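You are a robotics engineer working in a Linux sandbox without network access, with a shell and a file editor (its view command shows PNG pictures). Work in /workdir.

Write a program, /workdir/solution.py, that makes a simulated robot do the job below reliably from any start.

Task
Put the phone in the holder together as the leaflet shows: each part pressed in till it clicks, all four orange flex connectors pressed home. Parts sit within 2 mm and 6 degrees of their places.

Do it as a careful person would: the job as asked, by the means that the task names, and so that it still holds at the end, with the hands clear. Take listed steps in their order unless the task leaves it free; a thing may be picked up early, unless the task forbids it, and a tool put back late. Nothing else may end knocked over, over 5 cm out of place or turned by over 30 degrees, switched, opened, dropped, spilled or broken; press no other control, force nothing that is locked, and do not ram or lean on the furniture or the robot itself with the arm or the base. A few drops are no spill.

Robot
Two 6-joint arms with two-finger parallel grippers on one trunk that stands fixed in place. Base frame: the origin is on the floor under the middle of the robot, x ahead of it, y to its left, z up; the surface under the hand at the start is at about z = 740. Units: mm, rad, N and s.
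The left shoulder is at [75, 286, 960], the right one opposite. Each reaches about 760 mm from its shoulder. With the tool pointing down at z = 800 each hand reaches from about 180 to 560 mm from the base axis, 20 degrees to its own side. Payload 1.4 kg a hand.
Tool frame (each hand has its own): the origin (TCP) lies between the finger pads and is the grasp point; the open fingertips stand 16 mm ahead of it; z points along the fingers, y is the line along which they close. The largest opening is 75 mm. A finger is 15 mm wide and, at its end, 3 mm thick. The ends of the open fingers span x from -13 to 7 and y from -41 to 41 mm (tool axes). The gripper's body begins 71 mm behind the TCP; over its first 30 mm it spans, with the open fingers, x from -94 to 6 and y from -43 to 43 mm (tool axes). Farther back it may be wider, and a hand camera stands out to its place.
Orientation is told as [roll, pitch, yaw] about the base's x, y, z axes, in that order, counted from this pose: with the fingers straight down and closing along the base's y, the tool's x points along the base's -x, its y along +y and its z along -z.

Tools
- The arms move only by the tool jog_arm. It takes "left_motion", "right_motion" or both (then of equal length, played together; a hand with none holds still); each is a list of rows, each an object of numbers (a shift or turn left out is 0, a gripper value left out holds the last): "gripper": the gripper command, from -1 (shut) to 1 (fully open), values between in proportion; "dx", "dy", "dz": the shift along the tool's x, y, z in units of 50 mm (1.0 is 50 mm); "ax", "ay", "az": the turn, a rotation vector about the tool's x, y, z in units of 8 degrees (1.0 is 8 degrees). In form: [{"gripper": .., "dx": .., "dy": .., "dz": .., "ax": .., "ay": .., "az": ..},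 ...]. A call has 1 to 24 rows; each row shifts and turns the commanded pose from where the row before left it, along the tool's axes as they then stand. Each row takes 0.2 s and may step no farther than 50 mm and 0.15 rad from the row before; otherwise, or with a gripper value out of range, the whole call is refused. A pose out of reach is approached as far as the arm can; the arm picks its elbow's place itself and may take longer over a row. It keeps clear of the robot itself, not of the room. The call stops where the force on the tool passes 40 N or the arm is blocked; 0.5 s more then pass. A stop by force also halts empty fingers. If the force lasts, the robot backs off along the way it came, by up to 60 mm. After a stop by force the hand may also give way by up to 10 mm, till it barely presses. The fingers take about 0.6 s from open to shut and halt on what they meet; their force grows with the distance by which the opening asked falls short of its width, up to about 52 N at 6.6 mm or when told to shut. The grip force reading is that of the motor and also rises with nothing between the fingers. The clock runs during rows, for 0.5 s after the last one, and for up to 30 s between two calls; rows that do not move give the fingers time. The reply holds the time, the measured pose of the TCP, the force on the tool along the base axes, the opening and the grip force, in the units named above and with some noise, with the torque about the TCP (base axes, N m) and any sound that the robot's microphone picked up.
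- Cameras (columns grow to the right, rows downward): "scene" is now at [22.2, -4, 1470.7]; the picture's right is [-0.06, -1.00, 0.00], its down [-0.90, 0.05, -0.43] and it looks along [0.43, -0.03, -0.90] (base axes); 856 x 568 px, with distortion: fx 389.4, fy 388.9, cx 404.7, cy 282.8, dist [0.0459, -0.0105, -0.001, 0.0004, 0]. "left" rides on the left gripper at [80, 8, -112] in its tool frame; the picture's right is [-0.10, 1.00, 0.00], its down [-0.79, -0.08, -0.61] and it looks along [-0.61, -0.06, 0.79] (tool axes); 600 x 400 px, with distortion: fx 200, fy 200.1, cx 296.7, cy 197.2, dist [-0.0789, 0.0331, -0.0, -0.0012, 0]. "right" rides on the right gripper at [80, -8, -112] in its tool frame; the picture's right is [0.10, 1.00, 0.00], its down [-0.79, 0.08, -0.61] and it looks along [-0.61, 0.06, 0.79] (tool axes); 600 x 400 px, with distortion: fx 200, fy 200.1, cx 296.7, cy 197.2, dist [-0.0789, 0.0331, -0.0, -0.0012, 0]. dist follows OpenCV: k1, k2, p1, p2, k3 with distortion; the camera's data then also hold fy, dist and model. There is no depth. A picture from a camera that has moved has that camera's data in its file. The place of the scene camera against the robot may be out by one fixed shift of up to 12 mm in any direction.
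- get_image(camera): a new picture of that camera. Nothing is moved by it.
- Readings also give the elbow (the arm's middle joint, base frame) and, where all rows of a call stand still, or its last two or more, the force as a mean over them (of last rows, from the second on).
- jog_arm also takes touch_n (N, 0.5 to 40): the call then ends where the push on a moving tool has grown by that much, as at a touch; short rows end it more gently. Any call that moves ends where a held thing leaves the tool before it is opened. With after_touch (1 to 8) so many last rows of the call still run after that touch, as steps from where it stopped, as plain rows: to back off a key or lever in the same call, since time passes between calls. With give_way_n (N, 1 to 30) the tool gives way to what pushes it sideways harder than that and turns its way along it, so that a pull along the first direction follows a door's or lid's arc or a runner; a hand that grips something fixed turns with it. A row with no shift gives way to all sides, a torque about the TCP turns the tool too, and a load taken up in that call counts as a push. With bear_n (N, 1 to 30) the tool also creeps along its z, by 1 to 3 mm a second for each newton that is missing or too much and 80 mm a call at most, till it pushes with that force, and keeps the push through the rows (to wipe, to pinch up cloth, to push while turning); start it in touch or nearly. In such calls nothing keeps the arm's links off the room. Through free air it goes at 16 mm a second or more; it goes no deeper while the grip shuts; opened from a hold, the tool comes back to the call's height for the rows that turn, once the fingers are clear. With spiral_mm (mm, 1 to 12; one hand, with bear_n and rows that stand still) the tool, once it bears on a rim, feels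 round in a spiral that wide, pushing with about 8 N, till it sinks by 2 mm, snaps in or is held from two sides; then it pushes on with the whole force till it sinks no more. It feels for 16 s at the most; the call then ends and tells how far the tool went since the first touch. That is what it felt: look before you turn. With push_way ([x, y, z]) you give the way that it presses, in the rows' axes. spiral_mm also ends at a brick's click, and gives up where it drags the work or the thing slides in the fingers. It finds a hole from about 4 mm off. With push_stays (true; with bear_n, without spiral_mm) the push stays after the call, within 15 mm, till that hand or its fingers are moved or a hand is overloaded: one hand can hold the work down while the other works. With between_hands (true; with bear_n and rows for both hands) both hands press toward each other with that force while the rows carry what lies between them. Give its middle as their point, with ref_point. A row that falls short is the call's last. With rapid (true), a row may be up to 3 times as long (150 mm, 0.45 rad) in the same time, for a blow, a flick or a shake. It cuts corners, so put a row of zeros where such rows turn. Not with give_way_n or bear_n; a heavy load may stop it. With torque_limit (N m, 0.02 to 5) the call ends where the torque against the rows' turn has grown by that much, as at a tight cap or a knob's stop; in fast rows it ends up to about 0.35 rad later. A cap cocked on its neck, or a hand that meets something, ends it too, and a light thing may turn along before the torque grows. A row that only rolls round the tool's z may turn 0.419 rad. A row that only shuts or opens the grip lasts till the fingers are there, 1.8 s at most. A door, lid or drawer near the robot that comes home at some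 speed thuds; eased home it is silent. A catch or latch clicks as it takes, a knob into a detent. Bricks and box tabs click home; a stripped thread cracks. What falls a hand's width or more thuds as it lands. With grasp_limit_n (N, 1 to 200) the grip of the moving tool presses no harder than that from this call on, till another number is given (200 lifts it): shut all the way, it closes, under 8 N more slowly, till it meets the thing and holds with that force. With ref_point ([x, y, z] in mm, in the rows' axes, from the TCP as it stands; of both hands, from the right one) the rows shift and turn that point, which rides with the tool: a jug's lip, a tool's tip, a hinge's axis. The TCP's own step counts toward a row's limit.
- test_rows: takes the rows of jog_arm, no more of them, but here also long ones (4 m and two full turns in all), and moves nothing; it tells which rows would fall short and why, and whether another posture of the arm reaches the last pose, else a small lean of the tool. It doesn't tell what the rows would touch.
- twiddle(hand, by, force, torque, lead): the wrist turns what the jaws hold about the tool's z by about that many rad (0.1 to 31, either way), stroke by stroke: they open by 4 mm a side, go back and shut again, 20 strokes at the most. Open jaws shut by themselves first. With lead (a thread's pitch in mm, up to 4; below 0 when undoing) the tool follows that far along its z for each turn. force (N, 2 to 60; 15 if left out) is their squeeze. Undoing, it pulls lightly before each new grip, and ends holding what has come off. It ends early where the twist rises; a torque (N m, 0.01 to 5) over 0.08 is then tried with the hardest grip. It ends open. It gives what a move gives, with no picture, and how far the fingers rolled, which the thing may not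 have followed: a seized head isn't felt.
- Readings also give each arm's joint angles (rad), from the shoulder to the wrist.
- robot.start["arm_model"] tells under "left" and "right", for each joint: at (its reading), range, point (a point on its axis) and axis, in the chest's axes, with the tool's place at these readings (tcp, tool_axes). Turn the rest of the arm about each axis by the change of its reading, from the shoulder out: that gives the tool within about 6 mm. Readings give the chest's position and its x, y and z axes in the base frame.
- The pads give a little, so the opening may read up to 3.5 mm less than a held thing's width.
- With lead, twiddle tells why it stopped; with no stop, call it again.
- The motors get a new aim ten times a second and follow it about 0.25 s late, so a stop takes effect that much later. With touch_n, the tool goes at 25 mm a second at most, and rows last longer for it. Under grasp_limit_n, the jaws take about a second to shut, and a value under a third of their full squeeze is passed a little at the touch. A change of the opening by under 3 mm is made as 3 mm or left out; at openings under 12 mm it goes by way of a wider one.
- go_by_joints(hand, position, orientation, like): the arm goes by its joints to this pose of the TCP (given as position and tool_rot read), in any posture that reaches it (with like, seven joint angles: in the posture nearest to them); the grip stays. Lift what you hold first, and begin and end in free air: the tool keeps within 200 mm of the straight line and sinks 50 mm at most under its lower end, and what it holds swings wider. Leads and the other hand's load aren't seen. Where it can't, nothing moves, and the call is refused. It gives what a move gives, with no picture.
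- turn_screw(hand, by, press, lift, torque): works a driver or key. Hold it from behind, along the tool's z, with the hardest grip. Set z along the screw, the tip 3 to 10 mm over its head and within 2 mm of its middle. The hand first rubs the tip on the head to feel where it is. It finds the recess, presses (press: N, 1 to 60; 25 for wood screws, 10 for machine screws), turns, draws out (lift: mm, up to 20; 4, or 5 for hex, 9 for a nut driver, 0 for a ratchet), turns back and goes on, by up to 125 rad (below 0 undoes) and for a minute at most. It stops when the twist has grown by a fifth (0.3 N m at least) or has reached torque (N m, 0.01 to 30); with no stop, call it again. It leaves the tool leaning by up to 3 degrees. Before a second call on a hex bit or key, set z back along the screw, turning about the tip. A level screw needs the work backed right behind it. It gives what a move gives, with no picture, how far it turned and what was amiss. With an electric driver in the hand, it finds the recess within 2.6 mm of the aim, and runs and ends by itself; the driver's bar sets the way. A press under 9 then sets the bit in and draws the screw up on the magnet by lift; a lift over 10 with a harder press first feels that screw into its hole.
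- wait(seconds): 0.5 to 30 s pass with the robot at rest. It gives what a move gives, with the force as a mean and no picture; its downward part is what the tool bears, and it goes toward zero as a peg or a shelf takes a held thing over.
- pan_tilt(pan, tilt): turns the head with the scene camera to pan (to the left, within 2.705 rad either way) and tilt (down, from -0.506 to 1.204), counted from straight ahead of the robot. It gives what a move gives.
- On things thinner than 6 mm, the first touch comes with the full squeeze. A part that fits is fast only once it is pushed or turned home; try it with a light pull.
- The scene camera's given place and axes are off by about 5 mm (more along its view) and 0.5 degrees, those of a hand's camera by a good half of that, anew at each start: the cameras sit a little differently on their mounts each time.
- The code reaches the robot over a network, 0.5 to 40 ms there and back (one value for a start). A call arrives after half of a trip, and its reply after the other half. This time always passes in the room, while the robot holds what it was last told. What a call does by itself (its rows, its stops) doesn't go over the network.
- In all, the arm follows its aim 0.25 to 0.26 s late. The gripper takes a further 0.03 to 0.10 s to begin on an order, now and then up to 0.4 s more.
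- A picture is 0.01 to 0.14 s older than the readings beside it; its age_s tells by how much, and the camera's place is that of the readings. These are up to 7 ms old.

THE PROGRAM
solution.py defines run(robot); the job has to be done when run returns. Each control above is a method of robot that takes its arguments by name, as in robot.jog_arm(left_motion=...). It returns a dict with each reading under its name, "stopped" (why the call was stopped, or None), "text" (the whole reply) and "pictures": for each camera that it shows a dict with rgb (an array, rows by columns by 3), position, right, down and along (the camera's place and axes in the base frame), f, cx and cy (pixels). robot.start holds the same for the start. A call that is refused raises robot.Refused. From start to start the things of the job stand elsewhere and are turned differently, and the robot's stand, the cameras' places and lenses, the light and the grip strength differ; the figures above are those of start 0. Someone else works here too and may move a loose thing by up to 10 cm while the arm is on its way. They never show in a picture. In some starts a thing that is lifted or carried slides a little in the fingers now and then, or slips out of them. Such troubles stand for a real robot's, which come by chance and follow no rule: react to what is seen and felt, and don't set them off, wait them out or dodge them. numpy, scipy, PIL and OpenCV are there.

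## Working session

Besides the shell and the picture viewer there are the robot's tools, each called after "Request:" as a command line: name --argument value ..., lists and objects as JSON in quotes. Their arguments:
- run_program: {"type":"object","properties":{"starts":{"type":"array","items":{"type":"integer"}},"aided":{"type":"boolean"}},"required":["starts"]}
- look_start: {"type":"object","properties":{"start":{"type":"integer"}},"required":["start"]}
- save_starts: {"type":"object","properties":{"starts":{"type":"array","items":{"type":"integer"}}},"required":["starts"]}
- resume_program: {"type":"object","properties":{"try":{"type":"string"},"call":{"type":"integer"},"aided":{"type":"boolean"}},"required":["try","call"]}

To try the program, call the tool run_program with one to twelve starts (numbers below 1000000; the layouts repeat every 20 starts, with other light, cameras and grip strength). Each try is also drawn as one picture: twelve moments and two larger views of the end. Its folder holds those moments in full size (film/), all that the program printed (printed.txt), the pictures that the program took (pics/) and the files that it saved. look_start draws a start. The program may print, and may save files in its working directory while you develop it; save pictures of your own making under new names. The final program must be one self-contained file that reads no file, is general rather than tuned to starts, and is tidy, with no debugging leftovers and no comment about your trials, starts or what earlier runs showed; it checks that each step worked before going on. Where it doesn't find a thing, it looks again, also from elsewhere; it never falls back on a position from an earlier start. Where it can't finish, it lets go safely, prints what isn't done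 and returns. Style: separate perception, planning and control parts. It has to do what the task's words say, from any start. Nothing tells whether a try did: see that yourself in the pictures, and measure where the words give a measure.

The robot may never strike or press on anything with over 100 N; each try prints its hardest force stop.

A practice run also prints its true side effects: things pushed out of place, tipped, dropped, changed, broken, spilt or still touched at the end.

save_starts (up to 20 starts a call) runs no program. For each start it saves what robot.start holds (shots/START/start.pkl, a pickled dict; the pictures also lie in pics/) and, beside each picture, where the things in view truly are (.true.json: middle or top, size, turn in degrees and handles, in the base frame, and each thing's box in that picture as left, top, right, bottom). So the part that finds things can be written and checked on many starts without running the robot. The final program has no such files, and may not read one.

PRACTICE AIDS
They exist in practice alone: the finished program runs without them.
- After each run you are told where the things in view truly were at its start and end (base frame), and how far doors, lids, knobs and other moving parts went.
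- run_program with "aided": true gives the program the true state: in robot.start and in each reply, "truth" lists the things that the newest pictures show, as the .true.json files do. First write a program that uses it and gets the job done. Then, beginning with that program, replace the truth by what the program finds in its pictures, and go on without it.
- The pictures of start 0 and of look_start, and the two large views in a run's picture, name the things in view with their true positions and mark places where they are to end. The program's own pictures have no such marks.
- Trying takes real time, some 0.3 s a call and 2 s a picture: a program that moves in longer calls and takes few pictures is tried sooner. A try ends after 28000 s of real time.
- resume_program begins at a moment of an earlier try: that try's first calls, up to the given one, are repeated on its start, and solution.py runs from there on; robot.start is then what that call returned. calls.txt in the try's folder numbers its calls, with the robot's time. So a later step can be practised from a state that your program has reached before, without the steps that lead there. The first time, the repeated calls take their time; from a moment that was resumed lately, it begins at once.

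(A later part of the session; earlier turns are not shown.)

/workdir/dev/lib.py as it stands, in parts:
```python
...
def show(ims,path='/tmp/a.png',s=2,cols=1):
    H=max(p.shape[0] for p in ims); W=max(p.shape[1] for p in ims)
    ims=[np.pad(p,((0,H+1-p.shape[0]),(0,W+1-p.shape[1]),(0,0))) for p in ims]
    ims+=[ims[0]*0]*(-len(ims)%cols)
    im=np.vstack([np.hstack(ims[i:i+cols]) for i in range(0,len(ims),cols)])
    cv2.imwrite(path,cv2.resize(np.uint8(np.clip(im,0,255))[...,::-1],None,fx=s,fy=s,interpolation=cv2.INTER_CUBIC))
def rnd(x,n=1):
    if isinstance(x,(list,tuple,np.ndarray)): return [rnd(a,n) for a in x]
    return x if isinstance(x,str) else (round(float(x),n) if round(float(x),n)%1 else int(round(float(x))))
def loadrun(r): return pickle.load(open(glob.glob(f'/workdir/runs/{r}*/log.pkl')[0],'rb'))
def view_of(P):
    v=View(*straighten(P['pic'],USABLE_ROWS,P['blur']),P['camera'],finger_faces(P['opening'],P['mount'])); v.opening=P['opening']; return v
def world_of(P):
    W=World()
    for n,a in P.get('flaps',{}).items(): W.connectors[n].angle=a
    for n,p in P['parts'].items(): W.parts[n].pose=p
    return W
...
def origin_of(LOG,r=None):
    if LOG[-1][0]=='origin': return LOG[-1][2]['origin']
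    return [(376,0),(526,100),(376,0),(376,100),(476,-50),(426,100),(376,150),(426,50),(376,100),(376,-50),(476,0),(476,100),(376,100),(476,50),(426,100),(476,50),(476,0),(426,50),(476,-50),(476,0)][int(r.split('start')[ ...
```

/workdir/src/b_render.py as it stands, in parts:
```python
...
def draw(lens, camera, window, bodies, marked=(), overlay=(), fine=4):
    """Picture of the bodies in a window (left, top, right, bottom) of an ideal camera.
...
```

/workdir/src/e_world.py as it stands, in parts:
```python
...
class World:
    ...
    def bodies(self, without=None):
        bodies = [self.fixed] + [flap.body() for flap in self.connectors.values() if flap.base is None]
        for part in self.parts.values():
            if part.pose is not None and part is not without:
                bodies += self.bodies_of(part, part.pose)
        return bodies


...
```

```bash
cd /workdir && cat src/h_job* && cat dev/x2.py && cat dev/lib.py dev/ed.py
```

```text
# ---------------------------------------------------------------------------
# Control: the job
# ---------------------------------------------------------------------------

HOVER, CARRY = 14.0, 44.0       # the fingertips' height over what is looked at, and when crossing over
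GRIP_FORCE = 15.0
BLIND_TURN = 0.37       # a round part that does not click is tried again, turned by this much


class Job:
    def __init__(self, robot):
        self.robot, self.world = robot, World()
        self.arms = [Arm(robot, side) for side in ("left", "right")]
        self.active = self.arms[0]

    # -- getting about --------------------------------------------------------

    def park(self, arm):
        """Take a hand up and back to its own side."""
        rest = arm.calibration.to_workplace @ tool_pose((240, 340 * arm.sign, TABLE + 190))
        arm.move(raised(arm.tool, max(0.0, 80 - tip_of(arm.tool)[2])), rest, rest=0)

    def use(self, arm):
        if self.active is not arm:
            self.park(self.active)
        self.active = arm

    def go(self, arm, goal, **options):
        """Approach a pose from wherever the hand is, crossing over at carrying height."""
        self.use(arm)
        here, via = arm.tool, []
        twist = twist_between(here, goal)
        if np.linalg.norm(twist[:2]) > 12 or np.linalg.norm(twist[3:]) > 0.25:
            start, end = (raised(p, max(0.0, CARRY - tip_of(p)[2])) for p in (here, raised(goal, RUN_UP_LENGTH)))
            via = [start, start, end, end]
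            if tip_of(start)[2] > CARRY + 40:
                via.insert(-2, raised(end, 40))
        return arm.approach(goal, via, **options)

    def look(self, arm, held=(), view=None):
        """Take a picture with a hand's camera and find where that camera is."""
        view = view or snapshot(arm)
        locate_camera(arm, self.world, view, held)
        even_out(view, self.world.bodies())
        return view

    def look_at(self, spot, close=False):
        arm, tool = viewpoint(self.arms, np.asarray(spot, float), self.active, close)
        self.go(arm, tool, opening=75)
        return self.look(arm)

    # -- getting to know the place and the hands ---------------------------------

    def get_bearings(self):
        for arm in self.arms:
            self.park(arm)
        for pan, tilt in ((None, None), (0.0, 1.1), (0.4, 1.0), (-0.4, 1.0), (0.0, 0.85)):
            if pan is not None:
                self.robot.pan_tilt(pan=pan, tilt=tilt)
            workplace = find_workplace(self.world, self.robot.get_image(camera="scene")["pictures"]["scene"])
            if workplace is not None:
                break
        else:
            raise Trouble("the holder and the mats are not to be seen")
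        for arm in self.arms:
            arm.calibration = Calibration(arm.kinematics, workplace)
        for arm in self.arms[::-1]:
            self.calibrate(arm)

    def calibrate(self, arm):
        """Find a hand's camera on the hand, the hand in the workplace, and its fingertips' height."""
        self.use(arm)
        arm.move(nearest_reachable(arm, [(-70 - 20 * k, (60 + 25 * k) * arm.sign) for k in range(5)], 120),
                 rest=2, opening=75)
        view = snapshot(arm)
        fit_mount(arm, [view], [])
        self.look(arm, view=view)
        bare = [(-100, 85 * arm.sign), (-125, 95 * arm.sign)]
        arm.approach(nearest_reachable(arm, [(-135, 75 * arm.sign)], 55))
        views = [self.look(arm)]
        arm.grip(16)
        arm.play([{}])
        views.append(self.look(arm))
        fit_mount(arm, views, self.world.bodies())
        arm.grip(0, grasp_limit_n=GRIP_FORCE)
        touch = nearest_reachable(arm, bare, 0)
        arm.approach(raised(touch, 20))
        self.look(arm)
        arm.approach(raised(touch, 3))
        arm.push_on(8)
        self.look(arm)
        height = apply(arm.tool, [(6, 0, TIP), (-4.5, 0, TIP)])[:, 2].min()
        sight = (0, 0, TIP) - arm.mount[:3, 3]
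        remount(arm, shifted(arm.mount, -sight * height / sight[2]))
        arm.leave()
        return height

    # -- finding parts ---------------------------------------------------------------

    def search(self, part):
        """Look for a part: where it was lost, on its own mat, round the holder, on the other mat."""
        side = math.copysign(1, part.post[1, 3])
        rounds = [([(x, 225 * side) for x in (-80, -20, 40)], mat_region(side)),
                  ([(-110, 0), (-15, 45), (-15, -45), (45, 0)], (-185, 115, -125, 125)),
                  ([(x, -225 * side) for x in (-80, -20, 40)], mat_region(-side)),
                  ([(x, y * side) for x in (-130, 30) for y in (160, 300)], mat_region(side))]
        if part.last_seen is not None:
            x, y = part.last_seen
            rounds.insert(0, ([(x, y), (x - 35, y + 25), (x - 35, y - 25)], (x - 70, x + 70, y - 70, y + 70)))
        for spots, region in rounds:
            views = [self.look_at((*spot, 0)) for spot in spots]
            wanted = [other for other in self.world.parts.values() if not other.done
                      and (other is part or region == mat_region(math.copysign(1, other.post[1, 3])))]
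            for other in wanted:
                if other.pose is not None and evidence(self.world, other, other.pose, views)[1] < 0:
                    other.pose = None
                other.surveyed = True
            find_parts(self.world, wanted, views, region)
            if part.pose is not None:
                part.last_seen = None
                return
        raise Trouble(f"the {part.name} is not to be found")

    # -- moving parts ------------------------------------------------------------------

    def transfer(self, part):
        """Take a part to its seat, or to a place from which it can be gripped better."""
        for _ in range(4):
            plan, relief = plan_transfer(self.world, self.arms, part, self.active)
            arm, grasp, planned = plan.arm, plan.grasp, part.pose
            self.go(arm, raised(planned @ inverse(grasp.hold), HOVER), opening=max(grasp.opening, 26))
            view = self.look(arm)
            confirm(self.world, part, view)
            keep_track(self.world, view, part)
            if part.pose is None:
                return
            relief = Relief(self.world.bodies(part))
            fingers = apply(part.pose @ inverse(grasp.hold), finger_points(grasp.width, grasp.opening))
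            if (np.linalg.norm(twist_between(planned, part.pose) * (1, 1, 1, 20, 20, 20)) < 4
                    and relief.rise_needed(fingers) < 0.7):
                break
        start, hold = part.pose, self.pick_up(arm, part, grasp)
        try:
            self.put_down(arm, part, hold, grasp.width, plan.target, relief)
        except Trouble:
            if arm.holds(grasp.width):
                self.put_down(arm, part, hold, grasp.width, start, relief)
            part.last_seen = tip_of(arm.tool)[:2]
            raise

    def pick_up(self, arm, part, grasp):
        """Grip a part; returns its pose in the tool frame."""
        start, part.pose, part.views = part.pose, None, []
        part.last_seen = start[:2, 3]
        error = arm.approach(raised(start @ inverse(grasp.hold), 1.5), tolerance=1.3, tries=4, opening=grasp.opening)
        arm.push_on(max(0.5, 1.9 + error[2]))
        hold = pose((inverse(arm.tool) @ start)[:3, 3] * (1, 0, 1), grasp.hold[:3, :3])
        arm.grip(0, grasp_limit_n=GRIP_FORCE)
        arm.leave()
        if not arm.holds(grasp.width):
            arm.grip(grasp.opening)
            raise Trouble(f"the fingers missed the {part.name}")
        return hold

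    def put_down(self, arm, part, hold, width, target, relief):
        """Carry the held part to target, let it go, and see where it has come to lie."""
        release = release_pose(target, hold, width, relief)[0]
        self.go(arm, raised(release, 6), stride=30)
        view = self.look(arm, held=[apply(hold, part.box * 1.05)])
        hold = in_hand(self.world, part, arm.tool, hold, view)
        release = release_pose(target, hold, width, relief)[0]
        arm.approach(release, tolerance=0.6)
        if not arm.holds(width):
            raise Trouble(f"the {part.name} slipped out")
        let_go = arm.tool @ hold
        arm.grip(release_opening(width))
        arm.leave()
        arm.approach(raised(release, HOVER))
        if width < 26:
            arm.grip(30)
        self.observe(arm, part, pose((*let_go[:2, 3], target[2, 3]), target[:3, :3]))

    def observe(self, arm, part, expected):
        """See where a part lies that the hand has just left; its place is unknown if it is not there."""
        part.pose = expected
        view = self.look(arm)
        part.pose, part.views = fit_part(self.world, part, expected, [view]), [view]
        doubtful = evidence(self.world, part, part.pose, [view])[1] < CONVINCING
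        if doubtful or part.over_seat and off_seat(part) > 0.6 and part.size[:2].max() < 16:
            part.views.append(self.look_at(expected[:3, 3], close=True))
            part.pose = fit_part(self.world, part, part.pose, part.views)
        if max(evidence(self.world, part, part.pose, [view])[1] for view in part.views) < PRESENT:
            part.pose, part.views, part.last_seen = None, [], expected[:2, 3]

    # -- pressing ------------------------------------------------------------------------

    def press(self, arm, stages):
        """Press down till something snaps: up to each force in turn, and rock by so much at each."""
        arm.sounds.clear()
        depth = 0.0
        for limit, rocking in stages:
            while arm.force[2] < limit - 2 and depth < 24 and not arm.sounds:
                step = float(np.clip((min(limit, max(arm.force[2], 7) + 9) - arm.force[2]) / 3, 1.5, 5))
                arm.push_on(step)
                depth += step
            if rocking and not arm.sounds:
                arm.rock(rocking)
        arm.leave()
        return bool(arm.sounds)

    def press_home(self, part):
        top = apply(part.pose, (0, 0, part.size[2] if part.flank > 1.5 else part.flank + 1.2))
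        arm, tool = plan_press(self.arms, top, Relief(self.world.bodies(part)), self.active)
        self.use(arm)
        arm.grip(0)
        if np.linalg.norm(twist_between(arm.tool, tool) * (1, 1, 0, 100, 100, 100)) > 35:
            self.go(arm, raised(tool, HOVER))
            self.look(arm)
        self.go(arm, raised(tool, 2), tolerance=1.0, tries=4)
        part.done = self.press(arm, [(18 if part.size[:2].max() < 24 else 25, 3.0), (29, 4.5)])
        if part.done:
            part.pose = flat_pose(*part.pose[:2, 3], part.seat[2, 3], yaw_of(part.pose))
        else:
            arm.approach(raised(tool, HOVER))
            arm.grip(40)
            self.observe(arm, part, part.pose)

    def fit_in(self, part):
        """Bring a part to its seat and press it home, starting over from wherever it gets to."""
        failure, transfers, presses = None, 0, 0
        for _ in range(24):
            try:
                if part.pose is None:
                    self.search(part)
                elif presses < 2 and off_seat(part) < (1.0 if transfers < 3 else 1.3):
                    presses += 1
                    self.press_home(part)
                else:
                    if part.round and presses == 2:
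                        part.pose = part.pose @ flat_pose(0, 0, 0, BLIND_TURN)
                    transfers, presses = transfers + 1, 0
                    self.transfer(part)
            except Trouble as trouble:
                failure = trouble
                self.back_off()
            if part.done:
                return
        raise failure or Trouble(f"the {part.name} does not click home")

    def back_off(self):
        """Let go of whatever is held and lift the hand."""
        arm = self.active
        if arm.opening > 1:
            arm.grip(arm.opening + 4)
        arm.move(raised(arm.tool, max(3.0, CARRY - tip_of(arm.tool)[2])), stride=10)

    def plug_in(self, flap):
        """Sweep an open connector down from behind with the shut fingers, and press it home."""
        for _ in range(4):
            along, relief = flap.hinge[:3, 1], Relief([self.world.fixed])
            arm, tool = plan_press(self.arms, apply(flap.hinge, (0, PLUG_AT, 0)), relief, self.active, (0.0,))
            behind = shifted(tool, 5 * UP - along * (PLUG_AT + 12))
            try:
                self.use(arm)
                arm.grip(0)
                self.go(arm, raised(behind, HOVER))
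                self.look(arm)
                arm.approach(behind, tolerance=1.2, tries=3)
                arm.move(shifted(tool, 5 * UP + along * 4.5), stride=6)
                arm.approach(raised(tool, 3), tolerance=1.0, tries=3)
                self.press(arm, [(28, 0.0)])
                arm.approach(raised(tool, HOVER))
                arm.grip(40)
                flap.angle = flap_angle(self.world, flap, self.look(arm))
            except Trouble:
                self.back_off()
            flap.done = flap.angle < 0.4
            if flap.done:
                return
        raise Trouble(f"the {flap.name} does not stay down")

    def assemble(self):
        self.get_bearings()
        for name in ORDER:
            if name in self.world.parts:
                self.fit_in(self.world.parts[name])
            else:
                self.plug_in(self.world.connectors[name])


def run(robot):
    job = Job(robot)
    try:
        job.assemble()
    except (Trouble, robot.Refused) as trouble:
        things = {**job.world.parts, **job.world.connectors}
        print(f"Stopped: {trouble}. Not done: {', '.join(name for name in ORDER if not things[name].done)}.")
    with contextlib.suppress(Trouble, robot.Refused):
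        job.back_off()
        job.park(job.active)
import pickle, time
LOG=[]; PICS=[]; EV=[]
LAYOUTS=[(376,0),(526,100),(376,100),(476,-50),(426,100),(376,150),(426,50),(376,-50),(476,0),(476,100),(476,50)]
def f1(a,n=1):
    if isinstance(a,(np.ndarray,float,np.floating)): return str(np.round(np.asarray(a,float),n).tolist()).replace(', ',' ').replace('.0 ',' ').replace('-0 ','0 ').replace('.0]',']')
    return str(a)
class Spy:
    def __init__(s,r):
        s.r=r; s.start=r.start; s.Refused=r.Refused; s.truth={t['name']:t for t in r.start.get('truth',[])}; s.clock=0; s.fresh=set(); s.origin=(0,0); s.out=open('notes.txt','w')
    def __getattr__(s,n):
        def call(**kw):
            out=getattr(s.r,n)(**kw)
            if n=='get_image':
                s.pic=out['pictures'][kw['camera']]; s.fresh={t['name'] for t in out.get('truth') or []}
                for t in out.get('truth') or []: s.truth[t['name']]=t
                if kw['camera']=='scene' and s.truth and s.origin==(0,0): s.origin=max(LAYOUTS,key=lambda o:sum(np.hypot(t['centre'][0]-o[0]-p[0],t['centre'][1]-o[1]-p[1])<4 for t in s.truth.values() for p in POSTS.values()))
            s.clock=out.get('clock',s.clock)
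            LOG.append((n,kw,{k:v for k,v in out.items() if k not in('pictures','text')}))
            if n!='get_image':
                extra=[l for l in out['text'].split('\n') if not l.startswith(('clock','left_','right_','chest','head','truth','left joints','right joints','heard','stops so far'))]
                if extra: note('>>',' | '.join(extra)[:200],loud=True)
                if out.get('heard') and 'snap' not in str(out['heard']): note('HEARD',out['heard'],loud=True)
            return out
        return call
def note(tag,*a,loud=False):
    line=' '.join([f'{SPY.clock:.0f} c{len(LOG)} p{len(PICS)-1}',tag,*map(f1,a)]); SPY.out.write(line+'\n'); SPY.out.flush()
    if loud: print(line[:160])
def tr(name,at=None):
    if name not in SPY.fresh: return 'T?'
    t=SPY.truth[name]; c=np.array(t['centre'],float)-(*SPY.origin,740)
    if at is None: return f"T {c[0]:.0f} {c[1]:.0f} {c[2]:.0f} y{t.get('yaw',-90)+90} t{t.get('tilt')} {t.get('now','')}"
    p=JOB.world.parts[name]; e=c-apply(at,(0,0,p.size[2]/2))
    return f"T{f1(e)} y{57.3*wrapped(math.radians(t['yaw']+90)-yaw_of(at),2*math.pi/min(p.turns,4)):.0f} t{t['tilt']}/{57.3*tilt_of(at):.0f}"
def wrap(owner,name):
    def deco(f):
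        old=getattr(owner,name) if owner else globals()[name]
        new=lambda *a,**k: f(old,*a,**k)
        setattr(owner,name,new) if owner else globals().__setitem__(name,new)
    return deco
@wrap(Job,'look')
def _(old,job,arm,held=(),view=None):
    v=old(job,arm,held,view); W=job.world
    PICS.append(dict(call=len(LOG),side=arm.side,pic=SPY.pic,camera=v.camera,mount=arm.mount,opening=v.opening,blur=arm.blur,joints=arm.joints,surprise=v.surprise,parts={n:p.pose for n,p in W.parts.items()},flaps={n:c.angle for n,c in W.connectors.items()},truth={n:SPY.truth[n] for n in SPY.fresh},tag=TAG[:],hold=HOLD[0] if len(held) else None))
    if len(held): note('held',v.surprise*LEVER,tr(TAG[1],arm.tool@HOLD[0]))
    elif np.abs(v.surprise*LEVER).max()>4 and TAG[0]!='cal': note('surprise',v.surprise*LEVER)
    return v
TAG=['cal','']; HOLD=[None]
@wrap(Job,'calibrate')
def _(old,job,arm):
    h=old(job,arm); note('touch',arm.side,h,arm.force,twist_between(arm.given_mount,arm.mount)*LEVER,arm.blur)
@wrap(Job,'search')
def _(old,job,part):
    TAG[:]='search',part.name; was={n for n,p in job.world.parts.items() if p.pose is not None}; again=part.surveyed
    old(job,part); note('search',part.name,[n[:5] for n,p in job.world.parts.items() if p.pose is not None and n not in was],part.pose[:3,3],tr(part.name,part.pose),loud=again)
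@wrap(None,'confirm')
def _(old,world,part,view):
    before=part.pose; old(world,part,view)
    if part.pose is None: note('GONE',part.name,tr(part.name,before),loud=True)
    else: note('hover',part.name[:8],part.pose[:3,3],twist_between(before,part.pose)[[0,1,2,5]]*(1,1,1,57),f'{evidence(world,part,part.pose,[view])[1]:.2f}',tr(part.name,part.pose))
@wrap(Job,'transfer')
def _(old,job,part):
    TAG[:]='hover',part.name; old(job,part)
@wrap(Job,'pick_up')
def _(old,job,arm,part,grasp):
    n=len(LOG); h=HOLD[0]=old(job,arm,part,grasp); R=grasp.hold
    note('grip',arm.side[0],(h-R)[:3,3],arm.opening,grasp.width,'lean',float(np.arcsin(R[0,2])),'yaw',57*yaw_of(arm.tool@pose(axes=TOOL_DOWN)),'n',len(LOG)-n); TAG[0]='held'; return h
@wrap(Job,'observe')
def _(old,job,arm,part,expected):
    TAG[0]='put'; old(job,arm,part,expected); ref=part.seat if np.linalg.norm((expected-part.seat)[:2,3])<10 else expected
    d=lambda at:np.r_[(at-ref)[:2,3],57.3*wrapped(yaw_of(at)-yaw_of(ref),2*math.pi/part.turns)]
    PICS[-1]['expected']=expected
    if part.pose is None: note('NOT THERE',part.name,d(expected),tr(part.name,ref),loud=True)
    else: note('put',part.name[:8],d(expected),d(part.pose),f'{evidence(job.world,part,part.pose,part.views)[1]:.2f}',tr(part.name,ref),len(part.views),loud=ref is not expected and off_seat(part)>1)
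@wrap(Job,'press')
def _(old,job,arm,limit):
    n=len(LOG); z=tip_of(arm.tool); r=old(job,arm,limit)
    if r and TAG[1] in JOB.world.parts:
        p=JOB.world.parts[TAG[1]]
        for t in LOG[-1][2].get('truth') or []:
            if t['name']==TAG[1]: FINAL[TAG[1]]=(np.zeros(3),57.3*wrapped(math.radians(t['yaw']+90),2*math.pi/min(4,p.turns)),t['tilt']-2)
    note('press',TAG[1][:8],r,arm.force,z,tip_of(arm.tool)-z,'n',len(LOG)-n,loud=len(limit)>1 and (not r or any(len(c[1].get(arm.side+'_motion',()))>10 for c in LOG[n:]))); return r
@wrap(Job,'plug_in')
def _(old,job,flap):
    TAG[:]='flap',flap.name; old(job,flap)
    if flap.base and SPY.truth:
        job.park(job.active); SPY.pan_tilt(pan=0,tilt=0.54); SPY.get_image(camera='scene'); report()
def report():
    for n,p in JOB.world.parts.items():
        if n in SPY.fresh and p.done:
            t=SPY.truth[n]; e=np.array(t['centre'],float)-(*SPY.origin,740)-apply(p.seat,(0,0,p.size[2]/2)); y=57.3*wrapped(math.radians(t['yaw']+90),2*math.pi/min(4,p.turns))
            FINAL[n]=(e,y,t['tilt'])
FINAL={}
@wrap(None,'flap_angle')
def _(old,world,flap,view):
    a=old(world,flap,view); note('flap',flap.name[:8],float(a),tr(flap.name),loud=a>0.2); return a
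@wrap(Job,'back_off')
def _(old,job):
    import sys
    if sys.exc_info()[1]: note('TROUBLE',sys.exc_info()[1],loud=True)
    old(job)
_init=Job.__init__
def init(job,robot):
    global JOB; JOB=job; _init(job,robot)
Job.__init__=init
_run=run
def run(robot):
    global SPY; SPY=Spy(robot); t=time.time()
    try:
        _run(SPY)
        SPY.get_image(camera='scene'); W=JOB.world; report()
        if SPY.truth: note('FINAL unseen',[n[:5] for n in W.parts if n not in FINAL],*[f'{n[:5]} {f1(e)} y{y:.0f} t{t}' for n,(e,y,t) in FINAL.items() if np.abs(e).max()>1.3 or abs(y)>2.5 or t>1],loud=True)
        print('done',sum(p.done for p in W.parts.values()),sum(c.done for c in W.connectors.values()),'clock',round(SPY.clock),'calls',len(LOG),'pics',len(PICS),'real',round(time.time()-t),'cpu',round(time.process_time()))
    finally:
        LOG.append(('origin',{},{'origin':SPY.origin})); pickle.dump((LOG,PICS),open('log.pkl','wb'))
import sys,pickle,time,glob,json,os
sys.path.insert(0,'/workdir/dev')
SRC=['a_head','a_model','a_place','b_render','c_align','d_arm']
for _f in SRC+sorted(os.path.basename(p)[:-3] for p in glob.glob('/workdir/src/[e-z]_*.py')):
    exec(compile(open(f'/workdir/src/{_f}.py').read(),f'/workdir/src/{_f}.py','exec'))
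np.set_printoptions(linewidth=200,suppress=True)
def show(ims,path='/tmp/a.png',s=2,cols=1):
    H=max(p.shape[0] for p in ims); W=max(p.shape[1] for p in ims)
    ims=[np.pad(p,((0,H+1-p.shape[0]),(0,W+1-p.shape[1]),(0,0))) for p in ims]
    ims+=[ims[0]*0]*(-len(ims)%cols)
    im=np.vstack([np.hstack(ims[i:i+cols]) for i in range(0,len(ims),cols)])
    cv2.imwrite(path,cv2.resize(np.uint8(np.clip(im,0,255))[...,::-1],None,fx=s,fy=s,interpolation=cv2.INTER_CUBIC))
def rnd(x,n=1):
    if isinstance(x,(list,tuple,np.ndarray)): return [rnd(a,n) for a in x]
    return x if isinstance(x,str) else (round(float(x),n) if round(float(x),n)%1 else int(round(float(x))))
def loadrun(r): return pickle.load(open(glob.glob(f'/workdir/runs/{r}*/log.pkl')[0],'rb'))
def view_of(P):
    v=View(*straighten(P['pic'],USABLE_ROWS,P['blur']),P['camera'],finger_faces(P['opening'],P['mount'])); v.opening=P['opening']; return v
def world_of(P):
    W=World()
    for n,a in P.get('flaps',{}).items(): W.connectors[n].angle=a
    for n,p in P['parts'].items(): W.parts[n].pose=p
    return W
def ortho(views,P,half,px,power=8):
    xs=np.arange(half[0],-half[0],-px); ys=np.arange(half[1],-half[1],-px); X,Y=np.meshgrid(xs,ys,indexing='ij')
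    pts=apply(P,np.dstack([X,Y,0*X])); acc=0;Wt=1e-30
    for v in views:
        d=v.camera[:3,3]-P[:3,3]; dist=np.linalg.norm(d)
        if (inverse(v.camera)@P)[2,3]<20: continue
        uv=np.float32(v.pixels(pts)); ok=cv2.remap(v.clear_of_fingers(1),uv[...,0],uv[...,1],cv2.INTER_LINEAR)>0.99
        w=ok*(100/dist*(d[2]/dist)**1.5)**power; acc=acc+w[...,None]*cv2.remap(v.image,uv[...,0],uv[...,1],cv2.INTER_CUBIC); Wt=Wt+w
    return acc/Wt[...,None]
def tick(im,half,px,step=5,gamma=1):
    im=np.uint8(255*(np.clip(im,0,255)/255)**gamma).copy(); h,w=im.shape[:2]
    for k in range(-int(half[0]),int(half[0])+1):
        v=int(round((half[0]-k)/px)); cv2.line(im,(0,v),(10 if k%step==0 else 4,v),(255,0,0) if k==0 else (255,255,0) if k%10==0 else (0,0,0))
    for k in range(-int(half[1]),int(half[1])+1):
        u=int(round((half[1]-k)/px)); cv2.line(im,(u,0),(u,10 if k%step==0 else 4),(255,0,0) if k==0 else (255,255,0) if k%10==0 else (0,0,0))
    return im
def tpose(t,O):
    return flat_pose(t['centre'][0]-O[0],t['centre'][1]-O[1],t['foot_top_z'][0]-740+('cover' in t['name']),math.radians(t['yaw']+90))
def origin_of(LOG,r=None):
    if LOG[-1][0]=='origin': return LOG[-1][2]['origin']
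    return [(376,0),(526,100),(376,0),(376,100),(476,-50),(426,100),(376,150),(426,50),(376,100),(376,-50),(476,0),(476,100),(376,100),(476,50),(426,100),(476,50),(476,0),(426,50),(476,-50),(476,0)][int(r.split('start')[1])%20]
def sub(p,a,b):
    p='/workdir/src/'+p if '/' not in p else p; s=open(p).read(); assert a in s,(p,a); open(p,'w').write(s.replace(a,b))
def cut(p,a,b,new):
    p='/workdir/src/'+p if '/' not in p else p; s=open(p).read(); i=s.index(a); j=s.index(b,i+1) if b else len(s); open(p,'w').write(s[:i]+new+s[j:])
```

```bash
cd /workdir && ls runs | tail -30; cat dev/p3.py; cat dev/s1.py; cut -c1-170 runs/021_start102/notes.txt | head -30; ls shots
```

```text
012_start23
012_start6
013_start0
013_start5
014_start0
014_start3
015_start0
015_start131
015_start195
015_start219
015_start41
015_start44
015_start67
015_start88
016_start100
016_start111
017_start103
017_start120
018_start140
018_start151
019_start101
019_start160
020_start121
020_start180
021_start102
021_start104
021_start107
021_start108
021_start109
021_start171
from lib import *
import lib
lib.DEBUG=len(sys.argv)==2
for r in sys.argv[1:]:
    LOG,PICS=loadrun(r); O=origin_of(LOG); W=World(); T={}
    for P in PICS[:23]: T.update({n:t for n,t in P['truth'].items() if n in W.parts})
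    S=[P for P in PICS if P.get('tag')=='survey']; t0=time.time()
    for pair,sd in ((S[:2],1),(S[2:],-1)):
        V=[view_of(P) for P in pair]
        for v in V: track(v,W.bodies(),np.diag((1/LEVER)**2),(1,)); even_out(v,W.bodies())
        find_parts(W,[p for p in W.parts.values() if p.post[1,3]*sd>0],V,(-165,115,*sorted((110*sd,345*sd))))
    out=[]; V=None
        if p.pose is None: out.append(f'{n[:5]}:NONE'); continue
        if n not in T: out.append(f'{n[:5]}:?{evidence(W,p,p.pose,p.views)[1]:.2f}'); continue
        t=T[n]; c=apply(p.pose,(0,0,p.size[2]/2)); e=c-np.r_[O,740]*(-1)*(-1)*0-(np.array(t['centre'])-np.r_[O,740])
        ey=57.3*wrapped(yaw_of(p.pose)-math.radians(t['yaw']+90),2*math.pi/p.turns)*(p.turns<5); et=57.3*tilt_of(p.pose)-t['tilt']
        bad=np.abs(e).max()>1.3 or abs(ey)>3 or abs(et)>2 or t['tilt']>2
        out.append(f'{n[:5]}:{evidence(W,p,p.pose,p.views)[1]:.2f}'+(f" e{rnd(e)} y{ey:.0f} t{57.3*tilt_of(p.pose):.0f}/{t['tilt']}" if bad else ''))
    print(r,rnd(time.time()-t0),' '.join(out),flush=True)
from lib import *
# s1.py RUN "idx" half cols [x = no drawing]: crops round the fingertips
LOG,PICS=loadrun(sys.argv[1]); ims=[]
idx=eval('np.r_['+sys.argv[2]+']'); h=int(sys.argv[3]) if len(sys.argv)>3 else 28; cols=int(sys.argv[4]) if len(sys.argv)>4 else 6
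both=len(sys.argv)<=5; s=1400/cols/(2*h)
for i in idx:
    P=PICS[i]; v=view_of(P); W=world_of(P); c=int(v.lens.project(apply(inverse(P['mount']),(0,0,16)))[0]); win=(c-h,min(160,224-h)-h,c+h,min(160,224-h)+h)
    a=np.clip(crop(v.image,win),0,255); a=255*(a/np.percentile(a,99.5)).clip(0,1)**0.8
    if both: a=np.vstack([a,smooth(draw(v.lens,v.camera,win,W.bodies(),overlay=v.fingers)[...,:3],v.lens.blur)])
    a=np.uint8(cv2.resize(a,None,fx=s,fy=s,interpolation=cv2.INTER_CUBIC).clip(0,255)); cv2.putText(a,str(i),(3,14),0,0.5,(255,255,0)); ims.append(a)
show(ims,s=1,cols=cols)
19 c17 p4 touch right 1.9 [-1.3 -2.2 18.2] [4.1 2 0.9 0.9 -0.4 0.8] 0.9
37 c31 p9 touch left 1.9 [0.4 1.8 20.5] [-0.5 0.5 2.6 0.1 -0.5 0.6] 1.1
46 c37 p12 search light sensor ['light', 'selfi', 'earpi', 'logic', 'coppe', 'wide-', 'main ', 'camer'] [-114.9 275.1 9.9] T[-0.1 -0.1 0.6] y-0 t0/0
54 c39 p13 hover light se [-114.7 275 9.9] [0.2 -0.1 0 0.1] 0.93 T[-0.3 0 0.6] y-0 t0/0
59 c42 p13 grip l [-0.2 0 -0.3] 5.6 6.0 lean 0.0 yaw 5.4 n 3
63 c44 p14 held [0.6 0.6 -0.2 0 0.7 0.1] T[-0.6 0.3 1.3] y-0 t0/0
74 c51 p15 put light se [0 0.4 0] [-0.3 -0.1 -0.5] 0.88 T[0 -0.8 1.6] y0 t0/0 1
80 c55 p15 press light se True [-3.6 3.5 11.3] [-18.8 75.2 23.2] [0 0.6 -4.3] n 2
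85 c57 p16 hover selfie c [-61.1 278.5 3] [-0.1 0.1 0 2.1] 0.55 T[-53.9 -123.5 7.4] y5 t0/0
99 c63 p16 TROUBLE the fingers missed the selfie camera
114 c72 p19 search selfie camera ['selfi'] [-53.5 279.7 3] T[-61.5 -124.7 7.4] y10 t0/0
122 c75 p20 hover selfie c [-52.2 278.9 3] [1.4 -0.8 0 -8.3] 0.47 T[-62.8 -123.9 7.4] y18 t0/0
124 c76 p20 TROUBLE the left hand has come down on something
140 c85 p23 search selfie camera ['selfi'] [-52.6 279.4 3] T[-62.4 -124.4 7.4] y6 t0/0
147 c88 p24 hover selfie c [-52.4 279.1 3] [0.2 -0.4 0 -0.5] 0.47 T[-62.6 -124.1 7.4] y6 t0/0
151 c90 p24 TROUBLE the left hand has come down on something
166 c99 p27 search selfie camera ['selfi'] [-53.3 279.8 3] T[-61.7 -124.8 7.4] y4 t0/0
173 c102 p28 hover selfie c [-52.3 279.2 3] [1 -0.6 0 3.5] 0.38 T[-62.7 -124.2 7.4] y1 t0/0
183 c107 p28 TROUBLE the fingers missed the selfie camera
198 c116 p31 search selfie camera ['selfi'] [-52.9 280.8 3] T[-62.1 -125.8 7.4] y3 t0/0
205 c119 p32 hover selfie c [-50.5 279.8 3] [2.4 -1 0 2.5] 0.40 T[-64.5 -124.8 7.4] y1 t0/0
212 c124 p32 TROUBLE the fingers missed the selfie camera
227 c133 p35 search selfie camera ['selfi'] [-50.5 280.7 3] T[-64.5 -125.7 7.4] y2 t0/0
234 c136 p36 hover selfie c [-50.3 280.5 3] [0.2 -0.2 0 1.3] 0.39 T[-64.7 -125.5 7.4] y0 t0/0
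242 c141 p36 TROUBLE the fingers missed the selfie camera
257 c150 p39 search selfie camera ['selfi'] [-50.9 281.2 3] T[-64.1 -126.2 7.4] y0 t0/0
263 c152 p40 hover selfie c [-50.2 281.3 3] [0.7 0.1 0 -4.2] 0.34 T[-64.8 -126.3 7.4] y5 t0/0
271 c157 p40 TROUBLE the fingers missed the selfie camera
288 c166 p43 search selfie camera ['selfi'] [-50.2 280.9 3] T[-64.8 -125.9 7.4] y2 t0/0
292 c168 p44 hover selfie c [-49.9 280.7 3] [0.2 -0.2 0 2] 0.50 T[-65.1 -125.7 7.4] y0 t0/0
0
1
10
11
12
13
14
15
16
17
18
19
2
3
4
5
6
7
8
9
```

```bash
cd /workdir && cat > dev/s2.py <<'EOF'
from lib import *
# s2.py RUN "idx" : whole views with drawing
LOG,PICS=loadrun(sys.argv[1]); ims=[]
for i in eval('np.r_['+sys.argv[2]+']'):
    P=PICS[i]; v=view_of(P); ims.append(v.image[:,100:500])
    if len(sys.argv)>3:
        W=world_of(PICS[min(i+int(sys.argv[3]),len(PICS)-1)]); ims.append(draw(v.lens,v.camera,(100,0,500,224),W.bodies(),overlay=v.fingers)[...,:3])
show(ims,s=1.75,cols=2)
EOF
cd dev && python s2.py 021_start102 "10,11,12" 5 && python - <<'EOF'
from lib import *
LOG,PICS=loadrun('021_start102'); O=origin_of(LOG)
T={}
for P in PICS[:13]: T.update(P['truth'])
for n,t in T.items(): print(n, rnd(np.array(t['centre'])-(*O,740)), t.get('yaw'), t.get('tilt'), None if PICS[13]['parts'].get(n) is None else rnd(PICS[13]['parts'][n][:3,3]))
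EOF
```

```text
vibration motor [-112, -287, 12] -90.0 0 None
earpiece [-58, 277, 5] -111.0 0 [-59.2, 232.8, 7.7]
earphone jack [-25, -271, 5] -86.0 0 None
loudspeaker [-21, -215, 5] -102.0 0 None
copper shield [-25, 162, 4] -63.0 0 [-25.6, 162.4, 3]
selfie camera [-115, 155, 12] -82.0 0 [-61, 278.4, 3]
light sensor [-115, 275, 12] -85.0 0 [-114.9, 275.1, 9.9]
tin shield [-59, 233, 9] -117.0 38 None
port board [-110, -189, 5] -86.0 0 None
brass shield [-73, -275, 4] -105.0 0 None
pouch battery [37, -186, 12] -87.0 0 None
camera cover [38, 278, 10] -86.0 0 [37.9, 278, 9.9]
wide-angle camera [-12, 225, 12] -95.0 0 [-12.1, 225, 9.9]
speaker cover [46, -283, 10] -92.0 2 None
main camera [-26, 272, 5] -61.0 0 [-26.7, 272.3, 3]
logic board [45, 174, 11] -96.0 0 [45.1, 173.9, 9.9]
```

View /tmp/a.png

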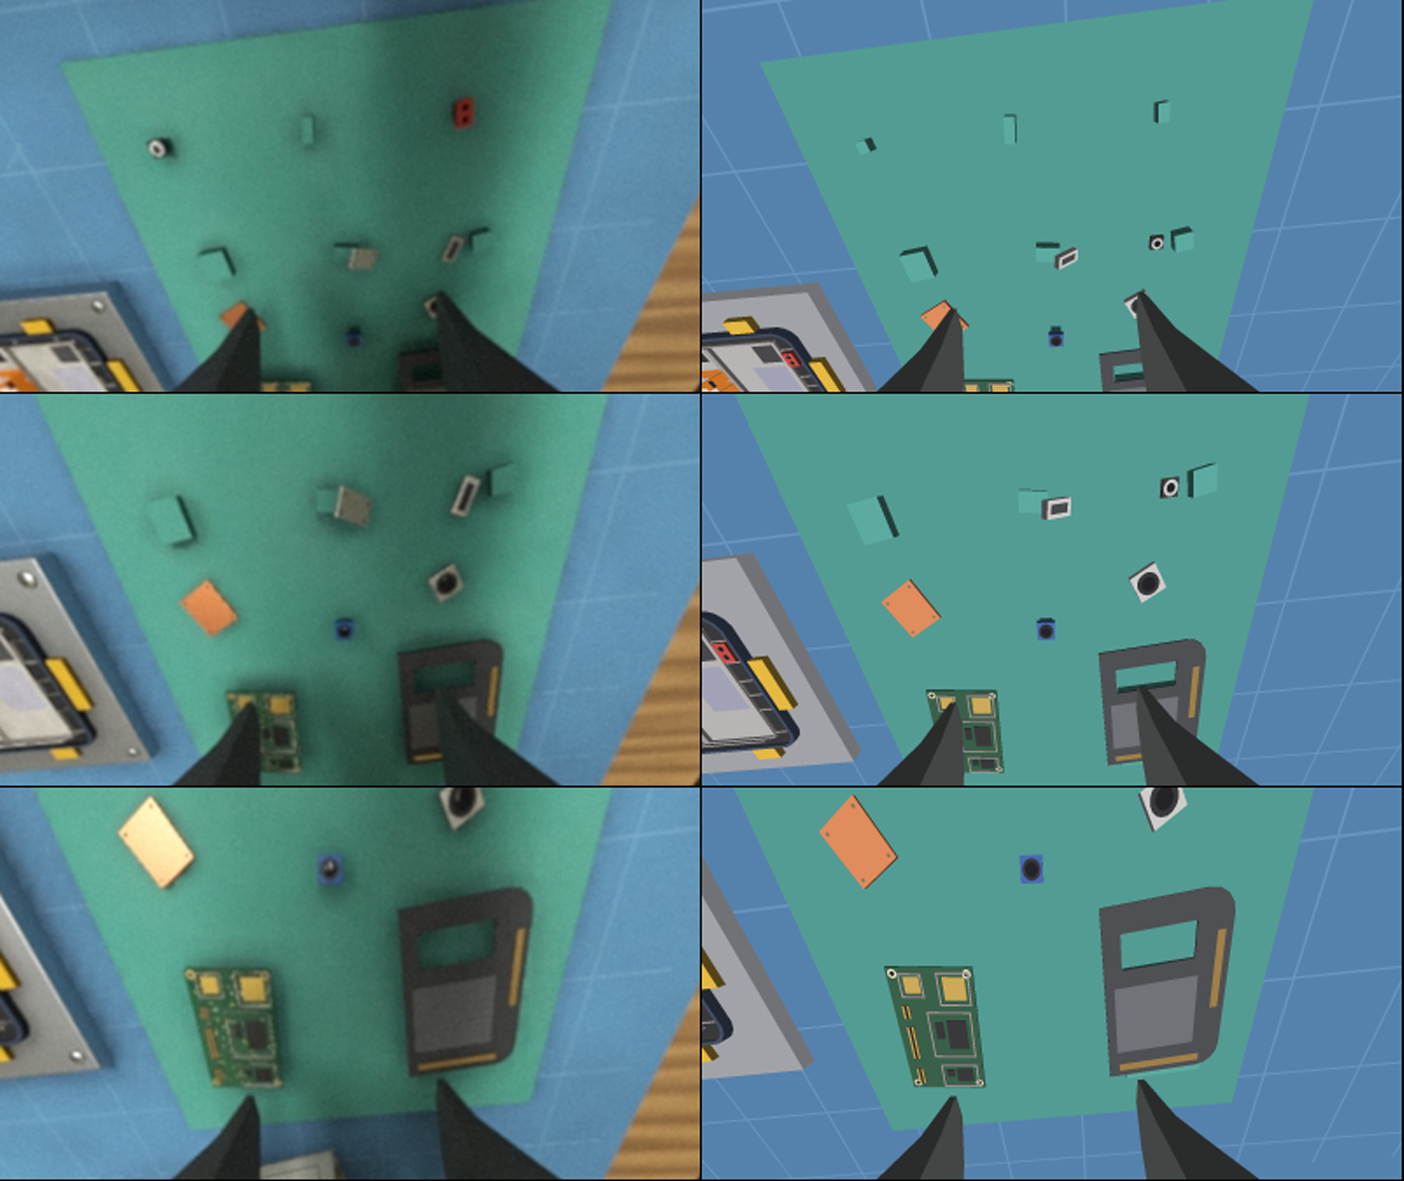

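```bash
cd /workdir && grep -n -i "vibrat\|>>\|TROUBLE" runs/021_start108/notes.txt | cut -c1-230 | head -24; echo; cut -c1-170 runs/021_start171/notes.txt | sed -n 3,22p
```

```text
56:376 c231 p46 hover vibratio [-111.8 -286.9 9.9] [0.3 -0.1 0 0] 0.72 T[-0.2 -0.1 0.6] y0 t0/0
57:388 c238 p46 TROUBLE the fingers missed the vibration motor
58:400 c246 p49 search vibration motor ['vibra'] [-111.7 -286.8 9.9] T[-0.3 -0.2 0.6] y0 t0/0
59:403 c248 p50 hover vibratio [-111.7 -286.9 9.9] [0 -0.1 0 0] 0.70 T[-0.3 -0.1 0.6] y0 t0/0
60:415 c255 p50 TROUBLE the fingers missed the vibration motor
61:426 c263 p53 search vibration motor ['vibra'] [-111.7 -286.8 9.9] T[-0.3 -0.2 0.6] y0 t0/0
62:429 c265 p54 hover vibratio [-111.6 -286.9 9.9] [0.1 0 0 0] 0.73 T[-0.4 -0.1 0.6] y0 t0/0
63:437 c269 p54 >> right hand out of reach, approached as far as the arm can: row 1 (row 1: the arm would meet the robot's body; short by 3.0 mm and 0.017 rad)
64:440 c272 p54 TROUBLE the fingers missed the vibration motor
65:451 c280 p57 search vibration motor ['vibra'] [-111.7 -286.8 9.9] T[-0.3 -0.2 0.6] y0 t0/0
66:455 c282 p58 hover vibratio [-111.6 -286.9 9.9] [0.1 -0.2 0 0] 0.75 T[-0.4 -0.1 0.6] y0 t0/0
67:458 c284 p58 >> right hand out of reach, approached as far as the arm can: row 1 (row 1: the arm would meet the robot's body; short by 4.0 mm and 0.017 rad)
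68:458 c285 p58 >> right hand out of reach, approached as far as the arm can: row 1 (row 1: the arm would meet the robot's body; short by 5.0 mm and 0.017 rad)
69:459 c286 p58 >> right hand out of reach, approached as far as the arm can: row 1 (row 1: the arm would meet the robot's body; short by 5.0 mm and 0.017 rad)
70:462 c289 p58 TROUBLE the fingers missed the vibration motor
71:474 c297 p61 search vibration motor ['vibra'] [-111.7 -286.9 9.9] T[-0.3 -0.1 0.6] y0 t0/0
72:477 c299 p62 hover vibratio [-111.6 -287 9.9] [0.1 -0.1 0 0] 0.73 T[-0.4 0 0.6] y0 t0/0
73:480 c301 p62 >> right hand out of reach, approached as far as the arm can: row 1 (row 1: the arm would meet the robot's body; short by 5.0 mm and 0.017 rad)
74:481 c302 p62 >> right hand out of reach, approached as far as the arm can: row 1 (row 1: the arm would meet the robot's body; short by 5.0 mm and 0.017 rad)
75:482 c303 p62 >> right hand out of reach, approached as far as the arm can: row 1 (row 1: the arm would meet the robot's body; short by 6.0 mm and 0.017 rad)
76:485 c306 p62 TROUBLE the fingers missed the vibration motor
77:497 c314 p65 search vibration motor ['vibra'] [-111.7 -286.9 9.9] T[-0.3 -0.1 0.6] y0 t0/0
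78:500 c316 p66 hover vibratio [-111.6 -286.9 9.9] [0.1 -0.1 0 0] 0.71 T[-0.4 -0.1 0.6] y0 t0/0
79:503 c318 p66 >> right hand out of reach, approached as far as the arm can: row 1 (row 1: the arm would meet the robot's body; short by 7.0 mm and 0.017 rad)

48 c37 p12 search light sensor ['light', 'selfi', 'earpi', 'logic', 'tin s', 'coppe', 'wide-', 'main ', 'camer'] [-115 275.1 9.9] T?
58 c39 p13 hover light se [-114.8 274.9 9.9] [0.2 -0.2 0 -0.4] 0.91 T[-0.2 0.1 0.6] y0 t0/0
62 c42 p13 grip l [0.1 0 -0.2] 5.6 6.0 lean 0.0 yaw 5.0 n 3
67 c44 p14 held [0.5 0.6 -0.9 -0.1 0.3 0.1] T[-0.2 -0.1 1.9] y-0 t0/0
80 c52 p15 put light se [-0.1 0.2 0] [-0.2 0.2 1.2] 0.78 T[0 0.2 1.6] y0 t0/0 1
92 c59 p15 press light se True [-0.6 1.6 13.9] [-19.3 76.5 22.9] [0 -0.4 -4.4] n 3
95 c61 p16 hover selfie c [-114.7 155.1 9.9] [0.7 0.8 0 0.3] 0.72 T[-0.3 -0.1 0.5] y-1 t0/0
101 c64 p16 grip l [-0.5 0 -0.3] 5.6 6.0 lean 0.0 yaw 9.0 n 3
104 c66 p17 held [0.2 0.3 -0.3 -0.2 0 -0.1] T[0.4 -0.1 0.6] y-0 t0/0
111 c71 p18 put selfie c [-0.1 0 0] [-0.1 0.1 1] 0.60 T[0 -0.8 1.5] y-1 t0/0 1
118 c76 p18 press selfie c True [1.9 -0.5 12.6] [0.2 76.2 23.7] [0.1 -0.4 -5.7] n 3
118 c76 p18 TROUBLE no way was found to grip the earpiece and bring it to its seat
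119 c77 p18 TROUBLE no way was found to grip the earpiece and bring it to its seat
120 c78 p18 TROUBLE no way was found to grip the earpiece and bring it to its seat
122 c79 p18 TROUBLE no way was found to grip the earpiece and bring it to its seat
122 c80 p18 TROUBLE no way was found to grip the earpiece and bring it to its seat
123 c81 p18 TROUBLE no way was found to grip the earpiece and bring it to its seat
124 c82 p18 TROUBLE no way was found to grip the earpiece and bring it to its seat
125 c83 p18 TROUBLE no way was found to grip the earpiece and bring it to its seat
126 c84 p18 TROUBLE no way was found to grip the earpiece and bring it to its seat
```

```bash
cd /workdir && cat runs/0{16,17,18,19,20,21}*/notes.txt | grep " hover " | awk '{n=$5; for(i=1;i<=NF;i++) if($i ~ /^0\.[0-9][0-9]$/) s[n]=s[n]" "$i} END{for(n in s) print n, s[n]}' | sed 's/ 0\./ ./g' | cut -c1-260; grep -h "cpu" runs/021*/printed.txt
```

```text
camera  .96 .89 .90 .96 .95 .94
light  .91 .89 .96 .96 .90 .89 .71 .69 .80 .93 .91 .69 .94 .92 .92 .91
tin  .91 .93 .82 .91 .94 .91 .92 .95 .96 .94 .93
loudspea  .88 .85 .87 .75 .83 .81 .85
logic  .68 .70 .76 .76 .71 .63 .77 .80 .73 .73
earpiece  .66 .72 .61 .88 .67 .89 .58 .42 .80 .86 .84 .85
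speaker  .94 .87 .79 .93 .95 .95
main  .89 .88 .89 .87 .89 .88 .87 .86 .87 .88
vibratio  .79 .65 .74 .56 .81 .79 .76 .76 .73 .83 .89 .83 .90 .88 .82 .78 .82 .86 .80 .58 .57 .39 .50 .39 .45 .80 .75 .66 .65 .63 .40 .89 .77 .76 .81 .76 .77 .74 .71 .74 .74 .72 .70 .73 .75 .73 .71 .73 .83 .89
copper  .98 .97 .96 .98 .95 .96 .97 .98 .98 .97 .98
pouch  .90 .71 .86 .82 .84 .86
port  .66 .54 .65 .65 .59 .71 .49 .63 .55 .58 .57 .54 .66
wide-ang  .76 .75 .75 .63 .72 .68 .71 .79 .70 .68
earphone  .93 .92 .91 .93 .76 .60 .88 .92 .92 .90
selfie  .76 .63 .72 .74 .69 .67 .57 .55 .47 .47 .38 .40 .39 .34 .50 .43 .44 .40 .42 .68 .82 .34 .48 .76 .61 .69 .66 .78 .72
brass  .96 .89 .94 .94 .96 .47 .92 .93 .94 .95 .93
done 1 0 clock 427 calls 246 pics 64 real 561 cpu 31
done 16 4 clock 903 calls 546 pics 90 real 1233 cpu 50
done 16 4 clock 911 calls 566 pics 104 real 1245 cpu 46
done 10 0 clock 625 calls 398 pics 97 real 824 cpu 50
done 16 4 clock 769 calls 490 pics 83 real 1115 cpu 40
done 2 0 clock 145 calls 103 pics 19 real 226 cpu 13
```

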